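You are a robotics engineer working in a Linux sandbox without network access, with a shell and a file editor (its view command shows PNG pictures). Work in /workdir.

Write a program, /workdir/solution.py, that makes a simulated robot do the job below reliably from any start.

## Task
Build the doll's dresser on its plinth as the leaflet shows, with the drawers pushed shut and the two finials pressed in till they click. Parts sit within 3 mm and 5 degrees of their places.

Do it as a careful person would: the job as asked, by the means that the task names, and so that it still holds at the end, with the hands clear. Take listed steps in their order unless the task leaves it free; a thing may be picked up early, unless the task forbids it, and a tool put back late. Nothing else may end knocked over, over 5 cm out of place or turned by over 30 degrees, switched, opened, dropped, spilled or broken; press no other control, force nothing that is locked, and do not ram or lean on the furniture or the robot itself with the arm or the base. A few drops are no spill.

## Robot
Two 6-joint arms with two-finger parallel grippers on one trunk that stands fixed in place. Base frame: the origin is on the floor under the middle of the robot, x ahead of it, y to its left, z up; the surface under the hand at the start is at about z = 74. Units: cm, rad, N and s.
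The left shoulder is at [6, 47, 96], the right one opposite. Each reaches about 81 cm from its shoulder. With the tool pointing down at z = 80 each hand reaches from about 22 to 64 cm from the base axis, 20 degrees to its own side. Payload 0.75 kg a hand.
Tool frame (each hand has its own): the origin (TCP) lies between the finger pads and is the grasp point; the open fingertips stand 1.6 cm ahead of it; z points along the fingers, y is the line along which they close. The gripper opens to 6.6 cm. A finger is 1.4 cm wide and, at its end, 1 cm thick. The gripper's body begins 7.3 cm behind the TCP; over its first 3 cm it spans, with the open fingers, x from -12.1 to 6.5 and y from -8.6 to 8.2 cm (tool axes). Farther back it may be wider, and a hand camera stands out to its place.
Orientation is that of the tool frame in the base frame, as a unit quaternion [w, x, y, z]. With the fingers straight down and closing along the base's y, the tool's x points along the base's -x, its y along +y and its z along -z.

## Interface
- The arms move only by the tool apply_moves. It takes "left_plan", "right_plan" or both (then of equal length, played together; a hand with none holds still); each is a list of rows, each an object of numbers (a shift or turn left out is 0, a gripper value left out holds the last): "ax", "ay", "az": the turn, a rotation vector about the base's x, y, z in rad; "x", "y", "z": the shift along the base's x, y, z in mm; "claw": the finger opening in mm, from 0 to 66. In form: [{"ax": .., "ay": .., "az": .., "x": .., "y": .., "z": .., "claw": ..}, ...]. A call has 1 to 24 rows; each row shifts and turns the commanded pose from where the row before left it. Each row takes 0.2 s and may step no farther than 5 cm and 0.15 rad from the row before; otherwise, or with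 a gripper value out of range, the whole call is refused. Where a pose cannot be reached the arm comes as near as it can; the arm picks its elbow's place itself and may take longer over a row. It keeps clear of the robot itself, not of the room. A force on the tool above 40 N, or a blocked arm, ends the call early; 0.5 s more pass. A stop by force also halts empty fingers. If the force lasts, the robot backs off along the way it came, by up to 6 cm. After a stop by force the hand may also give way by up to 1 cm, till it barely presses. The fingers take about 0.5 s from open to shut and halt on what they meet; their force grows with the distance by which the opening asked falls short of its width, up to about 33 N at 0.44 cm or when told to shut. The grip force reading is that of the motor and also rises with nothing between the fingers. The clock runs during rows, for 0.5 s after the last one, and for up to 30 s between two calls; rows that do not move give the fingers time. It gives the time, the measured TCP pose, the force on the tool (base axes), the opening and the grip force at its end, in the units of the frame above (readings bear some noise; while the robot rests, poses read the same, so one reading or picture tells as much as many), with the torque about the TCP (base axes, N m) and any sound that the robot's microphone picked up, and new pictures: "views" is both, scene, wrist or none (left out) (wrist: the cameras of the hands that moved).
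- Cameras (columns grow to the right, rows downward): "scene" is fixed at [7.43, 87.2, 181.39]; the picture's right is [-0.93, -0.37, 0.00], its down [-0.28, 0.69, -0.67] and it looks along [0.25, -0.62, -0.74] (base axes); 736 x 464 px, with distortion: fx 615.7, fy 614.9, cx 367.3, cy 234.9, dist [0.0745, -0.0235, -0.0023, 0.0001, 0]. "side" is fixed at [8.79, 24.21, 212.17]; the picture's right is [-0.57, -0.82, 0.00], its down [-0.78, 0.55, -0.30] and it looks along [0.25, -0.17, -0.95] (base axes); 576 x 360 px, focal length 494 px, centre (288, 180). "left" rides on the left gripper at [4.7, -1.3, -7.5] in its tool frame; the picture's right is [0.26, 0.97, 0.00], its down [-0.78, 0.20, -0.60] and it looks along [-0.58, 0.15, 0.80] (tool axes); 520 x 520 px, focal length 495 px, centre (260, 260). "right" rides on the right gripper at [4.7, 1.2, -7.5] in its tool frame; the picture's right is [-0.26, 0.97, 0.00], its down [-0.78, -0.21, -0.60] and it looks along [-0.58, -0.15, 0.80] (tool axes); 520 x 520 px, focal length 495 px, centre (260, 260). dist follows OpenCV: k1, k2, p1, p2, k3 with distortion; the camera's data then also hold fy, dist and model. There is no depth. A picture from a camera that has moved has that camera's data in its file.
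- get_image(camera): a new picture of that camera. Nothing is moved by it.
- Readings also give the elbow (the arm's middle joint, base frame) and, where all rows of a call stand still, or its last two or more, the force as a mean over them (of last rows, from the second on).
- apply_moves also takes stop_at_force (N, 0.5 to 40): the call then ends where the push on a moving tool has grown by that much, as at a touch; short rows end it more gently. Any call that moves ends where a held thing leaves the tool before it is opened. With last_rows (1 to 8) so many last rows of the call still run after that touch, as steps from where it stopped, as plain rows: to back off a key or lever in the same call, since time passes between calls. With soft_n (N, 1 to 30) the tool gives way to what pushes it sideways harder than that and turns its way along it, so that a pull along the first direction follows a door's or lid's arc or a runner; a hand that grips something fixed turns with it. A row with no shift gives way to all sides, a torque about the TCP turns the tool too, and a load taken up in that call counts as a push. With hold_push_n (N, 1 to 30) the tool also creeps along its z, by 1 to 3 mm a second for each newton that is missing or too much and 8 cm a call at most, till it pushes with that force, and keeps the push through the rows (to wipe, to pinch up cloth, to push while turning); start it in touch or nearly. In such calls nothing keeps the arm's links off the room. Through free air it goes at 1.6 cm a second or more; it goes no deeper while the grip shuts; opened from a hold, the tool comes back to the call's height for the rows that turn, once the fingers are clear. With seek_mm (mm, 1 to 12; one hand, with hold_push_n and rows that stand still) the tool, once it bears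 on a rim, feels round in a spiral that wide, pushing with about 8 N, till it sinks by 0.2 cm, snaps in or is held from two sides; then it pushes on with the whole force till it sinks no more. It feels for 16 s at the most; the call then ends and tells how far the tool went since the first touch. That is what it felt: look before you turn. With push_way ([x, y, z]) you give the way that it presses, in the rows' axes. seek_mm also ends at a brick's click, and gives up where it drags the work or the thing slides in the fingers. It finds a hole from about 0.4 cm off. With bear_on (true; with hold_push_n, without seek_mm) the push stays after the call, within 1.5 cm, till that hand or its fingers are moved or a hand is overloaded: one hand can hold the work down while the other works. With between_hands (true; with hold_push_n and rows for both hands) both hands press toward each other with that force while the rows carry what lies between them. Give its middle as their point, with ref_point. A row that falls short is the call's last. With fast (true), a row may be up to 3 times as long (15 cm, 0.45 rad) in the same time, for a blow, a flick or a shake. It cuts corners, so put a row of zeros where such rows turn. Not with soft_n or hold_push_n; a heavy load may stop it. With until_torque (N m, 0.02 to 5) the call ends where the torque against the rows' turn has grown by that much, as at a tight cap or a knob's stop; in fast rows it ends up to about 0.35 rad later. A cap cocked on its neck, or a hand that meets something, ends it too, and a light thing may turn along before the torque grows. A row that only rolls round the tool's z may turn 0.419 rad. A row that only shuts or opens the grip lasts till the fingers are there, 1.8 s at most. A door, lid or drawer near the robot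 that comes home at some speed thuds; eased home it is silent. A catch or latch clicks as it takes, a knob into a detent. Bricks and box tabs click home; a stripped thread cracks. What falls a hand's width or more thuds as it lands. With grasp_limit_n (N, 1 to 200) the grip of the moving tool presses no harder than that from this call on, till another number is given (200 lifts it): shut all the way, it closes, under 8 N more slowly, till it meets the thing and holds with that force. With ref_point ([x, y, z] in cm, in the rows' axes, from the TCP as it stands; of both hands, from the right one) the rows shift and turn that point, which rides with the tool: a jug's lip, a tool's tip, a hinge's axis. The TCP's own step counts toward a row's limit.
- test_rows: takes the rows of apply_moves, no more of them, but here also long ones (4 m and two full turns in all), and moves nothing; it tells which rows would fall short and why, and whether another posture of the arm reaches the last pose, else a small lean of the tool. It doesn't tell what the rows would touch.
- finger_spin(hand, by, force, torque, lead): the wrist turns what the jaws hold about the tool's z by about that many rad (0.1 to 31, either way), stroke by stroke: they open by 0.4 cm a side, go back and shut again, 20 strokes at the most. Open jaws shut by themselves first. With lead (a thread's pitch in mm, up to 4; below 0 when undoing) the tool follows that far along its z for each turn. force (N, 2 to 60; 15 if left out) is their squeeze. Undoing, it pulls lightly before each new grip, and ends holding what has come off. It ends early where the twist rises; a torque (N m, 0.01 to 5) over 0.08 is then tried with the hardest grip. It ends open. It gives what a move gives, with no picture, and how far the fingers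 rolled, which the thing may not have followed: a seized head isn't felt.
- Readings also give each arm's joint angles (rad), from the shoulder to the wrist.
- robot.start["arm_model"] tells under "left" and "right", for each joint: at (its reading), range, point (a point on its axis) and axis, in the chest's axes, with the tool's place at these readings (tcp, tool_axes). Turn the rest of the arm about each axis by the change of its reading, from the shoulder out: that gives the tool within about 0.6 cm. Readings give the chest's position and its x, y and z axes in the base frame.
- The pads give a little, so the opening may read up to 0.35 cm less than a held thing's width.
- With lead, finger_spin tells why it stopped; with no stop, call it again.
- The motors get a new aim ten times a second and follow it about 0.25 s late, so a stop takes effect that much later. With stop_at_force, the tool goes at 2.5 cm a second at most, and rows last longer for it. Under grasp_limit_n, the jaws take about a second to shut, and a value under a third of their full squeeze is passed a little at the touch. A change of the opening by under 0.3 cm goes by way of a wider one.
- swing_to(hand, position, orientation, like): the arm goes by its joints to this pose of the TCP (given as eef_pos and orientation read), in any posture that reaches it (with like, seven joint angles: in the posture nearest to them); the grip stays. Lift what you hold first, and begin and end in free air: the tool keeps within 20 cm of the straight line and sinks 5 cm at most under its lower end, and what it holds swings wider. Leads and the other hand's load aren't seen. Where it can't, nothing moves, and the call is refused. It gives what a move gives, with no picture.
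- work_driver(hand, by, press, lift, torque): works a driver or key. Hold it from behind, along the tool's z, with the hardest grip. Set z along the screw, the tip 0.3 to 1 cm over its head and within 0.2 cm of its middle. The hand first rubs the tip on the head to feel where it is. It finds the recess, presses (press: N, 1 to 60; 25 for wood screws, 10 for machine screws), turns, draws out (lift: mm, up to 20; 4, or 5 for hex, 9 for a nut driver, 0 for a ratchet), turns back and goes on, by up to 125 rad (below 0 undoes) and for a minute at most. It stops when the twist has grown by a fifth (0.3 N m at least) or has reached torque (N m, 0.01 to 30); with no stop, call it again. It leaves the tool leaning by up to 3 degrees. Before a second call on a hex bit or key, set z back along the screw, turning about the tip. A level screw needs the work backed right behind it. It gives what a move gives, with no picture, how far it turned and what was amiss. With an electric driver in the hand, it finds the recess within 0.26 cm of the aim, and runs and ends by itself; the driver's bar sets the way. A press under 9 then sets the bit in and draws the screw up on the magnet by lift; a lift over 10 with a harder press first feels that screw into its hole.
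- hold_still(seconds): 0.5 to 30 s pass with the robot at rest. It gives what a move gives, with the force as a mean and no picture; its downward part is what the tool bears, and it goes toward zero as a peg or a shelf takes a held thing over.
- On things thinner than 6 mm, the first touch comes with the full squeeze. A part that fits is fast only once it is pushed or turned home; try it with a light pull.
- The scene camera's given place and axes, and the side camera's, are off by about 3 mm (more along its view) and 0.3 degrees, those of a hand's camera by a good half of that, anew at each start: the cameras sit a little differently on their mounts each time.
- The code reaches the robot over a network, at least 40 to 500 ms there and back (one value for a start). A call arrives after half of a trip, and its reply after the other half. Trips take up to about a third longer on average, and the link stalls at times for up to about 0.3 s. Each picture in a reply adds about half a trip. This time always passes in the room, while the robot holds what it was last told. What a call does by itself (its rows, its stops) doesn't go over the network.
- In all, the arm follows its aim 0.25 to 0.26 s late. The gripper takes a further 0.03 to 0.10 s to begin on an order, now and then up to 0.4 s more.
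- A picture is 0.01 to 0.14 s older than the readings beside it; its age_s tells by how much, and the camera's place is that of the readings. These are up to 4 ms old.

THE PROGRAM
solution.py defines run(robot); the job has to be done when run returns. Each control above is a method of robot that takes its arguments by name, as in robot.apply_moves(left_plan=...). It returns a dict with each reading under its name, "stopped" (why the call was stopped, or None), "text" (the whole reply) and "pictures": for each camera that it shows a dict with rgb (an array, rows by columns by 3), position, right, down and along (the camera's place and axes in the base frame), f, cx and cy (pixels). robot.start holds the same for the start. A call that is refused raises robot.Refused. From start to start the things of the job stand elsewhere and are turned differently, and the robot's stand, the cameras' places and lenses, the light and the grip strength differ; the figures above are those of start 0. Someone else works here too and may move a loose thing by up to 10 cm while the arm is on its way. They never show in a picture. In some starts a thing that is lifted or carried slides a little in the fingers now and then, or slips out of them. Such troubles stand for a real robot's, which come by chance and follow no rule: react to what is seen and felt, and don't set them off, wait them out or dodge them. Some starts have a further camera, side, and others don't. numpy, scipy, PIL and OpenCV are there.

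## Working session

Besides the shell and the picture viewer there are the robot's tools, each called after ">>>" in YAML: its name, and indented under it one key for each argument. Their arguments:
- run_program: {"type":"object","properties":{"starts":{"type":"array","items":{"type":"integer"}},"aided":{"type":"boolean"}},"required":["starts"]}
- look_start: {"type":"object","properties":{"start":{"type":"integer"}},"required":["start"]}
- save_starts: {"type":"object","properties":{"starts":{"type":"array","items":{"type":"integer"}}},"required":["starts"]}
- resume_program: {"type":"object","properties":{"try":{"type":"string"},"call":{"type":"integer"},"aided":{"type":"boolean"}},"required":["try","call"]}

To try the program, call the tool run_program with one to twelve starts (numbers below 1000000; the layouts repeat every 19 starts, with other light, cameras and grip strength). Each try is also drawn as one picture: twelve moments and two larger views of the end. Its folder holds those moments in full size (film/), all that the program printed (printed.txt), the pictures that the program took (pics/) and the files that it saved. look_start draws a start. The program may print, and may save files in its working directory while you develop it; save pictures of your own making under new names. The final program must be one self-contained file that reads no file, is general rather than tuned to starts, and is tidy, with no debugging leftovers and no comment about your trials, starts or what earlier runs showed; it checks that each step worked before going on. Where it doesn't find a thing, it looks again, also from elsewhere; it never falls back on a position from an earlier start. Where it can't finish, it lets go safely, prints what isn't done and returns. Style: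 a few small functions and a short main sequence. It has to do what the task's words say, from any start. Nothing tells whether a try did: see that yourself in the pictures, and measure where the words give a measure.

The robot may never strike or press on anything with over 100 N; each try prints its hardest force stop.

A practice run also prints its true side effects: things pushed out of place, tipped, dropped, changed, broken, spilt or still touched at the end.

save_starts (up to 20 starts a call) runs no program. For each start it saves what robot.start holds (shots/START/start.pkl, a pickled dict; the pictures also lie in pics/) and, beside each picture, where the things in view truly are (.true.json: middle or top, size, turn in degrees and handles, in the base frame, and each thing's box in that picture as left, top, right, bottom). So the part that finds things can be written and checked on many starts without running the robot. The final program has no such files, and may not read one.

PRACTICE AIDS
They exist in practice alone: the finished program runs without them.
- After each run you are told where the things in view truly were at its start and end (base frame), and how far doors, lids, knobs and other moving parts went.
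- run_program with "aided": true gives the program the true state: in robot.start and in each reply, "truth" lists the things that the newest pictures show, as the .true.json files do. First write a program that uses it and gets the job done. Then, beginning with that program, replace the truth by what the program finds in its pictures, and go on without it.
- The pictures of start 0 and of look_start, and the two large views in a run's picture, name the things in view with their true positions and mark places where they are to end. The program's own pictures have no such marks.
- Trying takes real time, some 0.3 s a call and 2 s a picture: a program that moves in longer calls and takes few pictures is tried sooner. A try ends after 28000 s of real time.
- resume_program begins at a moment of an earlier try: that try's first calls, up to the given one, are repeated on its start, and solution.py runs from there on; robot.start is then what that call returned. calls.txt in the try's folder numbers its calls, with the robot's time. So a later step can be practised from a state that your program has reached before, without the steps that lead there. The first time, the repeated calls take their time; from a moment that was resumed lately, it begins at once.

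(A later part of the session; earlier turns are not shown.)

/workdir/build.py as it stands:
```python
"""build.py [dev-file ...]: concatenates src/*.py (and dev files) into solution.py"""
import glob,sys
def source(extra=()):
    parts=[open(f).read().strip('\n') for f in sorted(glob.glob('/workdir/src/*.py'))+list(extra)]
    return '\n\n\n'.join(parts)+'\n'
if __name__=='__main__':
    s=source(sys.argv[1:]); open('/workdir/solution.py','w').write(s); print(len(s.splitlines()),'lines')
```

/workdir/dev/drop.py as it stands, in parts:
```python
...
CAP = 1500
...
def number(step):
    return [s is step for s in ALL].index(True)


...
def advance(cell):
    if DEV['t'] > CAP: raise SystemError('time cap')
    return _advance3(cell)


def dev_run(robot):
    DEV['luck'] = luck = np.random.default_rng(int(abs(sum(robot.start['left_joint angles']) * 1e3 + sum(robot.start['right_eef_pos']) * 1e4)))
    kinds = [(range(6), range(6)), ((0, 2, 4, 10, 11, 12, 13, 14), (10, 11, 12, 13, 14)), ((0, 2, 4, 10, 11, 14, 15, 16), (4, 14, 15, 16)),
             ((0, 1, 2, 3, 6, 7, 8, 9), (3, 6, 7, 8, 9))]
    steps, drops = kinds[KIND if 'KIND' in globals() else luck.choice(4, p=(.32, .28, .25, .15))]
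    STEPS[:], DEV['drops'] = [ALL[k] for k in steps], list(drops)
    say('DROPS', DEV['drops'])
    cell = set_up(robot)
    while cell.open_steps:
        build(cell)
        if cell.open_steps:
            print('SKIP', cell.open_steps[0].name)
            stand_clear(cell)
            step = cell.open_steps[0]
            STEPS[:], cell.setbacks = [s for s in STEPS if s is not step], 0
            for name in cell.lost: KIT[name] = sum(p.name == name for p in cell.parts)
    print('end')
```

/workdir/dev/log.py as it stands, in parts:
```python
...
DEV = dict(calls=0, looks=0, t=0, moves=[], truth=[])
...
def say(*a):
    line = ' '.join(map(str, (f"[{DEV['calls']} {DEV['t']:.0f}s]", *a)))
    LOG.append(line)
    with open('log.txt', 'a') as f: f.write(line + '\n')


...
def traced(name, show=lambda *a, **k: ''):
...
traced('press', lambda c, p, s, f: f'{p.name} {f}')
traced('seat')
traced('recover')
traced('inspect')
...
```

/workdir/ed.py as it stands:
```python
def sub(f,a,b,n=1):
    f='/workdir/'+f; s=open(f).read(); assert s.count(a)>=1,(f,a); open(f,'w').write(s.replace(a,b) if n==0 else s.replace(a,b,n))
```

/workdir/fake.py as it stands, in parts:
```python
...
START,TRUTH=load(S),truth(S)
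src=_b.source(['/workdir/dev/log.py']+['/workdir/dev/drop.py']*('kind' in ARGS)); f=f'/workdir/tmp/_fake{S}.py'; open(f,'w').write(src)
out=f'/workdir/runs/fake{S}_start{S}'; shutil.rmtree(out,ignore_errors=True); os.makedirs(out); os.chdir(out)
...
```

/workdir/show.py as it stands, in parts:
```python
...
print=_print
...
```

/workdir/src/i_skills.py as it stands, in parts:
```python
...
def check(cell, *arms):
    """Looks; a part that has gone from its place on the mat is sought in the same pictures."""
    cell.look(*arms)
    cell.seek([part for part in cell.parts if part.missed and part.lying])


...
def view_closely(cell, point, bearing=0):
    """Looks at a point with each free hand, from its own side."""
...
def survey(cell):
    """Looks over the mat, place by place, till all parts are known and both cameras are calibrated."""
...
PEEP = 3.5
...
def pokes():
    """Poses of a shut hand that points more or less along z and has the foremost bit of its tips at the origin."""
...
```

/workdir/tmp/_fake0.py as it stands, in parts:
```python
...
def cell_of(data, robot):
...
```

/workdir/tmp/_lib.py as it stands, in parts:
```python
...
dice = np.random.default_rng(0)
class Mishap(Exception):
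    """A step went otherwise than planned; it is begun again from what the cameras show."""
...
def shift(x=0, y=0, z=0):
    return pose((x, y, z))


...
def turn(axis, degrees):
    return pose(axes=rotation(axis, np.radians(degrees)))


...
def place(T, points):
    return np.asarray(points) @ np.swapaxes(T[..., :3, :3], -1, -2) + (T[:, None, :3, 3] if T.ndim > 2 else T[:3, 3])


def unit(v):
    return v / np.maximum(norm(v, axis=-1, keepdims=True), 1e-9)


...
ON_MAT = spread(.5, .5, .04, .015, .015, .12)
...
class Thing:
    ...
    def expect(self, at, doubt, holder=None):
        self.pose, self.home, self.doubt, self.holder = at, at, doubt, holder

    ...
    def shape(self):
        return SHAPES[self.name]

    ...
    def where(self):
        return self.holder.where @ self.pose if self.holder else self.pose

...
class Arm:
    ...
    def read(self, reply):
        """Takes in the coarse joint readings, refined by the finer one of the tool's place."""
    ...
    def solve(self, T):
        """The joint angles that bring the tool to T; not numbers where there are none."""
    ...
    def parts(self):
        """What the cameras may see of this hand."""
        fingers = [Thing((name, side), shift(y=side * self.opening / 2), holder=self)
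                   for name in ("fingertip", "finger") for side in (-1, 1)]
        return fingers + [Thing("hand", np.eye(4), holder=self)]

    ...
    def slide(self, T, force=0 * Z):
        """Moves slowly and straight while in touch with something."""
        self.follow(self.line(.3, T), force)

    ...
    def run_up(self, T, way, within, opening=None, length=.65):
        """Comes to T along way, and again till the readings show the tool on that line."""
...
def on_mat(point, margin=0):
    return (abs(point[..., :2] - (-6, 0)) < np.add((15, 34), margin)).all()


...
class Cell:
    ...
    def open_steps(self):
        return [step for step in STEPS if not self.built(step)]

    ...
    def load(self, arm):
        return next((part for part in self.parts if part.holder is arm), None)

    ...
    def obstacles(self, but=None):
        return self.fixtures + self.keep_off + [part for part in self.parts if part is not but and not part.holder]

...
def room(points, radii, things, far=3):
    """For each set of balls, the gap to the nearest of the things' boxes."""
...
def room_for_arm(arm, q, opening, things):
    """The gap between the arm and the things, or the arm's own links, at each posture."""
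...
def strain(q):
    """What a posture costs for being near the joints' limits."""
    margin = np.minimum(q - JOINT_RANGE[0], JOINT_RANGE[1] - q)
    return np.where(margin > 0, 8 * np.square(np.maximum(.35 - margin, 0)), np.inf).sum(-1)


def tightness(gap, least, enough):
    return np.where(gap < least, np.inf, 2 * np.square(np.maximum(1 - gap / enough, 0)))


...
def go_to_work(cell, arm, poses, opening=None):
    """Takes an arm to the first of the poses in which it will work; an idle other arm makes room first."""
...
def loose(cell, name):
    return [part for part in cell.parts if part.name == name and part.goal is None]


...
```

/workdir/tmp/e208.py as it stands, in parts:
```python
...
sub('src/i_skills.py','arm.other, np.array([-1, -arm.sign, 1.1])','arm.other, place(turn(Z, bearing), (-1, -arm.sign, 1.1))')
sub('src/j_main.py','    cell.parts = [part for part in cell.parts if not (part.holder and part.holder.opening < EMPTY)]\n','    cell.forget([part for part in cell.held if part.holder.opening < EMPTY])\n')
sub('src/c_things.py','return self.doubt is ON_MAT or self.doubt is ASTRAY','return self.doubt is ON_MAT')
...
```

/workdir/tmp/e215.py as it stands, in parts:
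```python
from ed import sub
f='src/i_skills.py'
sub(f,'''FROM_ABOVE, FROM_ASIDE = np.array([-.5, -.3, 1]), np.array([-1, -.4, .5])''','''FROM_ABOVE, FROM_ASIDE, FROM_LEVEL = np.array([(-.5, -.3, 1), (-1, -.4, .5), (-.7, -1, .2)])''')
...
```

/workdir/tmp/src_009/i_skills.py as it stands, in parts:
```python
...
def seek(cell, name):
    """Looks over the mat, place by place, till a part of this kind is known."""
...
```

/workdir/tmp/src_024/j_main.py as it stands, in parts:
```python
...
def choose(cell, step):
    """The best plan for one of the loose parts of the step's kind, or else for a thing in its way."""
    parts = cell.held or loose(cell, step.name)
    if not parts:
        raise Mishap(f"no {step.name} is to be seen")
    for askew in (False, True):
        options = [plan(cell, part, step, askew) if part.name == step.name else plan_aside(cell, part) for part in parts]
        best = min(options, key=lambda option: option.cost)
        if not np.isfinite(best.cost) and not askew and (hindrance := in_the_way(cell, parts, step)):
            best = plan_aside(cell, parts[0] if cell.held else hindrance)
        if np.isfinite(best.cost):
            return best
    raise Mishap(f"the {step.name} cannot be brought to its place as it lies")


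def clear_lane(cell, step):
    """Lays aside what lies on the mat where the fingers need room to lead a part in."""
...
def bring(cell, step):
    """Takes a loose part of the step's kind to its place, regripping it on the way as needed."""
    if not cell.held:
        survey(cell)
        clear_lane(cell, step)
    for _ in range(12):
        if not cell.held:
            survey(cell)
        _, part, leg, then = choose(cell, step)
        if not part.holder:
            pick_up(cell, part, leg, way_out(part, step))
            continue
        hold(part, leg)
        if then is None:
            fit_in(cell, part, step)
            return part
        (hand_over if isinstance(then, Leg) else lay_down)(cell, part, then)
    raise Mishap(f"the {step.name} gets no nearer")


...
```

```bash
cd /workdir; export OMP_NUM_THREADS=1 OPENBLAS_NUM_THREADS=1; cat > tmp/e217.py <<'E'
from ed import sub
s=open('src/i_skills.py').read()
s+='''

def plan_shove(cell, part, length):
    """The arm, the way and the tool's poses for pushing a part along the mat to where it has more room."""
    things, points = cell.obstacles(but=part), place(part.where, part.shape.points)
    middle, options = points.mean(0), [(np.inf, None, None, None)]
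    stops = [(-1.5, 3, PEEP, [part]), (-1.5, 0, 0, [part]), (length / 3, 0, 0, []), (length - .4, 0, 0, []), (length - 1.5, 3, 0, [])]
    for axis, arm in itertools.product(np.vstack([part.where[:3, :3].T, -part.where[:3, :3].T]), cell.arms):
        way = unit(axis * (1, 1, 0))
        swept = points + np.linspace(0, length, 9)[:, None, None] * way
        if abs(axis[2]) < .7 and room(swept, 0, things).min() > -.25 and on_mat(middle + length * way, -2):
            rear = middle + ((points - middle) @ way).min() * way
            tools = shift(*rear[:2], max(middle[2] - .5, points[:, 2].min() + .2)) @ turn(Y, 180) @ pokes()
            route = np.array([shift(*ahead * way + above * Z) @ tools for ahead, above, _, _ in stops])
            postures = arm.solve(route)
            cost = strain(postures).max(0) + 3 * tools[:, 2, 2] + cell.setbacks * dice.random()
            cost -= 5 * room(swept[-1, :, None], 0, things[2:]).mean()
            for q, (_, _, opening, ahead) in zip(postures, stops):
                fine = np.isfinite(cost)
                cost[fine] += tightness(room_for_arm(arm, q[fine], opening, things + ahead), .03, .5)
            options.append((cost.min(), arm, way, route[:, cost.argmin()]))
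    cost, *how = min(options, key=lambda option: option[0])
    if not np.isfinite(cost):
        raise Mishap(f"the {part.name} can be neither gripped nor pushed as it lies")
    return how


def shove(cell, part, length=4):
    """Pushes a part that the fingers cannot get round with their shut tips, and looks where it has got to."""
    arm, way, route = plan_shove(cell, part, length)
    go_to_work(cell, arm, route, PEEP)
    check(cell, arm)
    if part in cell.parts:
        arm.run_up(route[1], -Z, .2, 0, length=2.5)
        for T in route[3:]:
            arm.slide(T)
        part.expect(shift(*length * way) @ part.pose, ON_MAT)
        view_closely(cell, part.where[:3, 3])
        cell.seek([part] if part in cell.parts and not part.clearly_seen else [])
'''
open('src/i_skills.py','w').write(s)
sub('src/j_main.py','''        if np.isfinite(best.cost):
            return best
    raise Mishap(f"the {step.name} cannot be brought to its place as it lies")
''','''        if np.isfinite(best.cost):
            break
    return best
''')
sub('src/j_main.py','''    if not cell.held:
        survey(cell)
        clear_lane(cell, step)
    for _ in range(12):
        if not cell.held:
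            survey(cell)
        _, part, leg, then = choose(cell, step)
''','''    for turns in range(12):
        if not cell.held:
            survey(cell)
            if not turns:
                clear_lane(cell, step)
        cost, part, leg, then = choose(cell, step)
        if not np.isfinite(cost):
            if not part.holder:
                shove(cell, part)
            raise Mishap(f"the {part.name} could not be brought to its place as it lay")
''')
E
PYTHONPATH=. python3 tmp/e217.py; cat > tmp/t118.py <<'E'
import sys,time,os,glob; sys.path.insert(0,'/workdir')
from show import *
for a in sys.argv[1:]:
    c=cell_of(pickle.load(open(f'tmp/found_{a}.pkl','rb')),None); c.setbacks=0
    part=c.parts[-1]
    step=next(s for s in c.open_steps if s.name==part.name)
    t=time.time()
    try: arm,way,route=plan_shove(c,part,4)
    except Mishap as e: print(a,e); continue
    txt=f'{time.time()-t:.0f}s {arm.name} way {way} tool {route[1][:3,3]} z {route[1][:3,2]}'
    part.expect(shift(*4*way)@part.pose,ON_MAT)
    if a in ('76_26','86_63','100_13'): txt+=f' then {choose(c,step).cost:.1f}'
    print(a,part.name,txt,flush=True)
E
(python3 tmp/t118.py 76_26 85_172 100_13 76_50 78_27 > tmp/o0.txt & python3 tmp/t118.py 86_63 79_20 84_41 84_50 94_50 78_115 > tmp/o1.txt; wait); cat tmp/o0.txt tmp/o1.txt
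```

```text
76_26 drawer shelf 0s right way [ 0.03 -1.   -0.  ] tool [-0.79 -9.05  2.07] z [ 0.    0.59 -0.81] then inf
85_172 the plate shelf can be neither gripped nor pushed as it lies
100_13 plate shelf 1s right way [-0.16 -0.99  0.  ] tool [-13.78  -4.41   1.87] z [ 0.  0. -1.] then 11.4
76_50 the blue drawer can be neither gripped nor pushed as it lies
78_27 the rack side can be neither gripped nor pushed as it lies
86_63 plate shelf 2s right way [ 0.01  1.   -0.  ] tool [-14.14 -25.01   1.83] z [ 0.  0. -1.] then 7.6
79_20 drawer shelf 0s right way [-0.18  0.98  0.  ] tool [ -5.77 -21.95   2.73] z [ 0.18  0.1  -0.98]
84_41 cupboard side 1s left way [ 0.98 -0.18 -0.  ] tool [-19.77  11.36   2.67] z [ 0.    0.59 -0.81]
84_50 cupboard side 1s left way [ 0.4  -0.92 -0.  ] tool [-21.07  13.12   1.99] z [ 0.  0. -1.]
94_50 finial 1s right way [ 1.    0.07 -0.  ] tool [ -6.59 -26.86   2.1 ] z [ 0.1   0.18 -0.98]
78_115 cornice 0s right way [-0.03  1.    0.  ] tool [-11.22 -24.7    2.27] z [ 0.   -0.21 -0.98]
```

```bash
cd /workdir; export OMP_NUM_THREADS=1 OPENBLAS_NUM_THREADS=1; cat > tmp/e218.py <<'E'
from ed import sub
sub('dev/log.py',"traced('seat')","traced('seat')\ntraced('shove', lambda c, p: f'{p.name} at {p.where[:3, 3]}')")
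sub('dev/drop.py','''    if DEV['t'] > CAP: raise SystemError('time cap')
''','''    if DEV['t'] > CAP: raise SystemError('time cap')
    step = cell.open_steps[0]
    k = number(step)
    if k in DEV['shoves'] and not cell.held and not cell.setbacks:
        DEV['shoves'].remove(k)
        survey(cell)
        DEV['step'] = step
        with contextlib.suppress(Mishap):
            shove(cell, loose(cell, step.name)[0])
''')
sub('dev/drop.py','''    say('DROPS', DEV['drops'])
''','''    DEV['shoves'] = [k for k in (3, 6, 12, 14) if k in drops and luck.random() < .3]
    DEV['drops'] = [k for k in drops if k not in DEV['shoves']]
    say('DROPS', DEV['drops'], 'SHOVES', DEV['shoves'])
''')
E
PYTHONPATH=. python3 tmp/e218.py; cat fake.py | head -80; (time python3 fake.py 0 kind=3 2>&1 | tail -30)
```

```text
"""fake.py START [drop=K] [first=I]: runs the logged build on a purely kinematic stand-in (catches exceptions)"""
import os,sys,shutil; os.environ['OMP_NUM_THREADS']='1'; os.environ['OPENBLAS_NUM_THREADS']='1'
sys.path.insert(0,'/workdir')
import build as _b
from tools import load,truth
ARGS=dict(a.split('=') for a in sys.argv[2:]); S=int(sys.argv[1])
START,TRUTH=load(S),truth(S)
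src=_b.source(['/workdir/dev/log.py']+['/workdir/dev/drop.py']*('kind' in ARGS)); f=f'/workdir/tmp/_fake{S}.py'; open(f,'w').write(src)
out=f'/workdir/runs/fake{S}_start{S}'; shutil.rmtree(out,ignore_errors=True); os.makedirs(out); os.chdir(out)
exec(compile(src,f,'exec'))
cv2.setNumThreads(1); FRICTION*=0; SAG_BY_LEVER*=0; STIFFNESS*=30
OFF={0:(0,0),8:(0,0),11:(0,0),1:(-5,0),3:(0,5),15:(0,5),17:(0,5),4:(-5,10),6:(5,10),7:(0,-5),16:(0,-5),18:(5,0)}
o=OFF.get(S%19,(-5,-5)); O=np.array([54+o[0],7.5+o[1],76.5])
class Sim:
    class Refused(Exception): pass
    def __init__(s):
        s.start=START; s.kit=shift(*O); s.w=Cell(s,s.kit); s.t=0; s.grips=0; s.moves=0
        for t in TRUTH:
            if 'doll' in t['name']: s.w.parts.append(Thing(t['name'].replace('doll ',''),shift(*(np.array(t['centre'])-O+(0,0,.03)))@turn(Z,t['yaw']+90),ON_MAT))
        s.cmd={a.name:a.where for a in s.w.arms}; s.also={}
    def reply(s,extra=''):
        r=dict(t=s.t,stopped=None,text='t: 0'+extra)
        for a in s.w.arms:
            r.update({a.name+'_joint angles':np.insert(a.reading,2,0).round(3),a.name+'_eef_pos':place(s.kit,a.where[:3,3]).round(2),a.name+'_opening':round(a.opening,2),a.name+'_ft_force':[0,0,0],a.name+'_grip_force':0})
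        return r
    def put(s,a):
        q=a.solve(s.cmd[a.name])
        if not np.isfinite(q).all():
            old=JOINT_STOPS.copy(); JOINT_STOPS[:]+=[[-.2],[.2]]; q=a.solve(s.cmd[a.name]); JOINT_STOPS[:]=old
        a.reading=q+1.0*a.sag(q); a.where=a.tool(a.reading)
    def near(s,p):
        for step in STEPS:
            d=step_to(p.where,step.goal)[:3]
            if step.name==p.name and norm(np.cross(d,step.way))<.6 and -9<d@step.way<step.gates[0]: return step,d@step.way
        return None,0
    def fall(s,p,wild=False):
        step,d=s.near(p); T=p.where
        if step and not wild: p.expect(shift(-d*step.way[0])@step.goal,ON_MAT); return
        rests=list(resting_poses(p.shape,1)); R=max(rests,key=lambda R:np.trace(R[:3,:3].T@T[:3,:3]))
        p.expect(shift(*T[:2,3],0)@R,ON_MAT)
    def swing_to(s,hand,position,orientation,like):
        s.cmd[hand]=inv(s.kit)@pose(position,Rotation.from_quat(np.roll(orientation,-1)).as_matrix()); s.put(s.arm(hand)); return s.reply()
    def arm(s,n): return s.w.arms[n=='right']
    def apply_moves(s,grasp_limit_n=None,**k):
        (key,rows),=k.items(); a=s.arm(key[:-5]); extra=''; assert 1<=len(rows)<=24
        for r in rows:
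            st=np.array([r.get(c,0) for c in ('x','y','z','ax','ay','az')])/(10,10,10,1,1,1); assert norm(st[:3])<=5 and norm(st[3:])<=.15
            s.cmd[a.name]=moved(s.cmd[a.name],st); s.put(a); s.t+=.2; p=s.w.load(a)
            if p:
                step,d=s.near(p)
                if step and d<0:
                    if d<-.03 and p.name=='finial': extra='\nheard: snap'
                    a.reading=a.solve(shift(*step.way*d)@a.where); a.where=a.tool(a.reading)
            if 'claw' in r:
                c=r['claw']/10; assert 0<=c<=6.6
                if c>a.opening+.05:
                    s.also.pop(a.name,None)
                    if p and s.also: b=a.other; p.expect(inv(b.where)@p.where,GRIPPED,b); s.also={}
                    elif p: s.fall(p)
                    a.opening=c
                elif not p and a.name not in s.also:
                    was,a.opening=a.opening,c
                    for p in s.w.parts[1:] if c==0 and was>.3 else ():
                        if room(place(a.where,[PAD])[None],0,[p])[0]<.35 or 'drawer' in p.name and norm(place(a.where,PAD)-p.where[:3,3])<2.5:
                            L=place(inv(a.where)@p.where,p.shape.points); L=L[(abs(L[:,0])<1)&(abs(L[:,2]-1.)<1)]
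                            a.opening=(1.4 if p.name=='finial' else np.ptp(L[:,1]))-.1; s.grips+=1; s.moves=0
                            if p.holder: s.also[a.name]=1
                            else: p.expect(inv(a.where)@p.where,GRIPPED,a)
            if a.opening==0:
                for p in s.w.parts:
                    step,d=s.near(p)
                    if step and not p.holder:
                        tips=place(a.where,FINGERTIPS); gap=place(p.where,step.spot)-tips[(tips@step.way).argmax()]
                        if norm(np.cross(gap,step.way))<1.3 and -.5<gap@step.way<0: p.expect(shift(*step.way*min(d,-gap@step.way))@p.where,ON_MAT)
        s.moves+=1; s.t+=.7
        if str(s.grips) in ARGS.get('drop','').split(',') and s.moves==3 and s.w.load(a): say('FAKE DROP',s.w.load(a).name,s.w.load(a).where[:3,3]); p=s.w.load(a); p.expect(shift(*dice.uniform((-14,-8),(-9,8)),0)@pose(axes=p.where[:3,:3]),ON_MAT); s.fall(p,True); a.opening=0
        return s.reply(extra)
    def get_image(s,camera):
        if camera in('scene','side'): return dict(s.reply(),pictures=START['pictures'])
        a=s.arm(camera); pic=dict(rgb=np.zeros((1040,1040,3),np.uint8),f=990,cx=520,cy=520)
[386 812s] real 179 cpu 179 step 7 | Trying again: the red drawer has slipped out of the fingers. | Trying again: the blue drawer has slipped out of the fingers. | Trying again: the right arm stopped: injected drop. | end
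real	2m59.651s
user	2m55.936s
sys	0m3.619s
```

```bash
cd /workdir; grep -n -A14 "shove" runs/fake0_start0/log.txt | cut -c1-190 | head -60; head -3 runs/fake0_start0/log.txt; rm -rf tmp/src_025; cp -r src tmp/src_025; python3 build.py dev/log.py dev/drop.py
```

```text
74:[73 129s] shove drawer shelf at [ -3.5 -18.2   1.1]
75-[76 137s]  look15 r -0.7 +0.6 -0.3|+0.1 +0.2 -0.1 all 322/325
76-[76 137s]      drawer shelf 99/99 at [ -3.49 -18.2    1.1 ] [ 0.1  0.  -0.1] changed +0.1 -0.0 -0.0|+0.1 +0.0 -0.1
77-[77 139s]        r move +0.7 -0.6 -29.7 miss -0.0 +0.0 +0.0|+0.0 +0.0 -0.0 F [0, 0, 0] open 0.0/0 
78-[78 143s]        r move +0.0 +51.0 -0.0 miss +0.0 -0.1 -0.0|-0.0 +0.0 -0.0 F [0, 0, 0] open 0.0/0 
79-[79 146s]        r move -0.0 -10.9 +30.0 miss +0.0 -0.0 -0.0|-0.0 -0.0 -0.0 F [0, 0, 0] open 0.0/0 
80-[79 146s] view_closely [ -3.5 -14.2   1.1] 0
81-[84 158s]  look16 l +0.1 -0.2 -0.3|+0.1 +0.0 -0.1 r +0.1 +0.1 -0.2|-0.0 -0.3 +0.0 all 1648/1892
82-[84 158s]      drawer shelf 199/416 at [ -3.51 -14.49   1.11] [-0.3  0.1 -0.4] changed -0.2 -2.8 +0.1|-0.3 +0.1 -0.2
83-[84 158s]      search ['drawer shelf'] -> ['drawer shelf [ -3.5  -18.2    1.09] [ 0.  0. -0.]'] clues [[-3.5, -14.5, 0.7]]
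84-[84 158s] === STEP 3 drawer shelf
85-[84 158s] take red drawer at [-9.5   4.14  1.53] left w5.5 at [0.6 0.  0.5] z[ 0.  0. -1.] cam[-1.  0. -0.]
86-[86 162s]  look17 l +0.0 +0.2 +0.3|+0.0 -0.0 -0.0 all 697/713
87-[86 162s]      red drawer 301/301 at [-9.5   4.2   1.53] [  0.2  -0.  -18. ] changed +0.1 +0.6 -0.0|+0.3 +0.3 -0.5
88-[87 164s]        l move +0.3 +0.2 -20.4 miss -0.0 +0.0 +0.0|+0.0 +0.0 +0.0 F [0, 0, 0] open 6.5/0 
--
148:[152 304s] shove red drawer at [-7.7  21.5   1.53]
149-[155 311s]  look28 l -0.4 -0.8 +0.1|-0.0 -0.0 -0.1 all 232/235
150-[155 311s]      red drawer 158/159 at [-7.69 21.48  1.53] [-0.1 -0.3 27.1] changed +0.1 -0.1 -0.0|+0.1 -0.1 +0.2
151-[156 314s]        l move +0.4 +0.8 -30.1 miss -0.0 -0.0 +0.1|+0.0 -0.0 -0.0 F [0, 0, 0] open 0.0/0 
152-[157 318s]        l move -45.5 -23.0 -0.1 miss +0.0 -0.0 -0.0|+0.0 +0.0 +0.0 F [0, 0, 0] open 0.0/0 
153-[158 321s]        l move +9.8 +5.0 +30.0 miss +0.1 -0.0 -0.0|+0.0 +0.0 -0.0 F [0, 0, 0] open 0.0/0 
154-[158 321s] view_closely [-11.3  19.7   1.5] 0
155-[163 337s]  look29 l +0.2 +0.1 +0.3|-0.0 -0.1 +0.1 r -0.3 -0.4 +0.1|-0.0 -0.0 +0.0 all 946/1266 MISSED red drawer 7/226
156-[163 337s]      red drawer 7/226 at [-11.1   19.78   1.53] [-0.1 -0.3 27.2] changed +1.6 +1.1 +0.0|+0.0 -0.0 +0.1
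157-[163 337s]      search ['red drawer'] -> ['red drawer [-7.72 21.49  1.55] [ 0. -0. 27.]'] clues [[-11.1, 19.8, 0.9]]
158-[163 337s] === STEP 4 red drawer
159-[163 337s] take red drawer at [-7.72 21.49  1.55] left w5.5 at [-1.2  0.   0.5] z[ 0.67  0.   -0.74] cam[0.7 0.  0.7]
160-[170 362s]  look30 l +0.4 +0.3 -0.1|-0.0 -0.1 +0.0 all 244/246
161-[170 362s]      red drawer 212/212 at [-7.71 21.49  1.55] [-0.1 -0.1 27. ] changed +0.1 +0.0 -0.0|-0.2 +0.0 -0.0
162-[171 364s]        l move +11.6 +5.9 -14.7 miss -0.0 +0.0 -0.0|+0.0 +0.0 -0.0 F [0, 0, 0] open 6.5/0 
[0 0s] DROPS [7, 8, 9] SHOVES [3, 6]
[1 0s] === STEP 0 cupboard side
[1 0s] look_down_on -7 22
2457 lines
```

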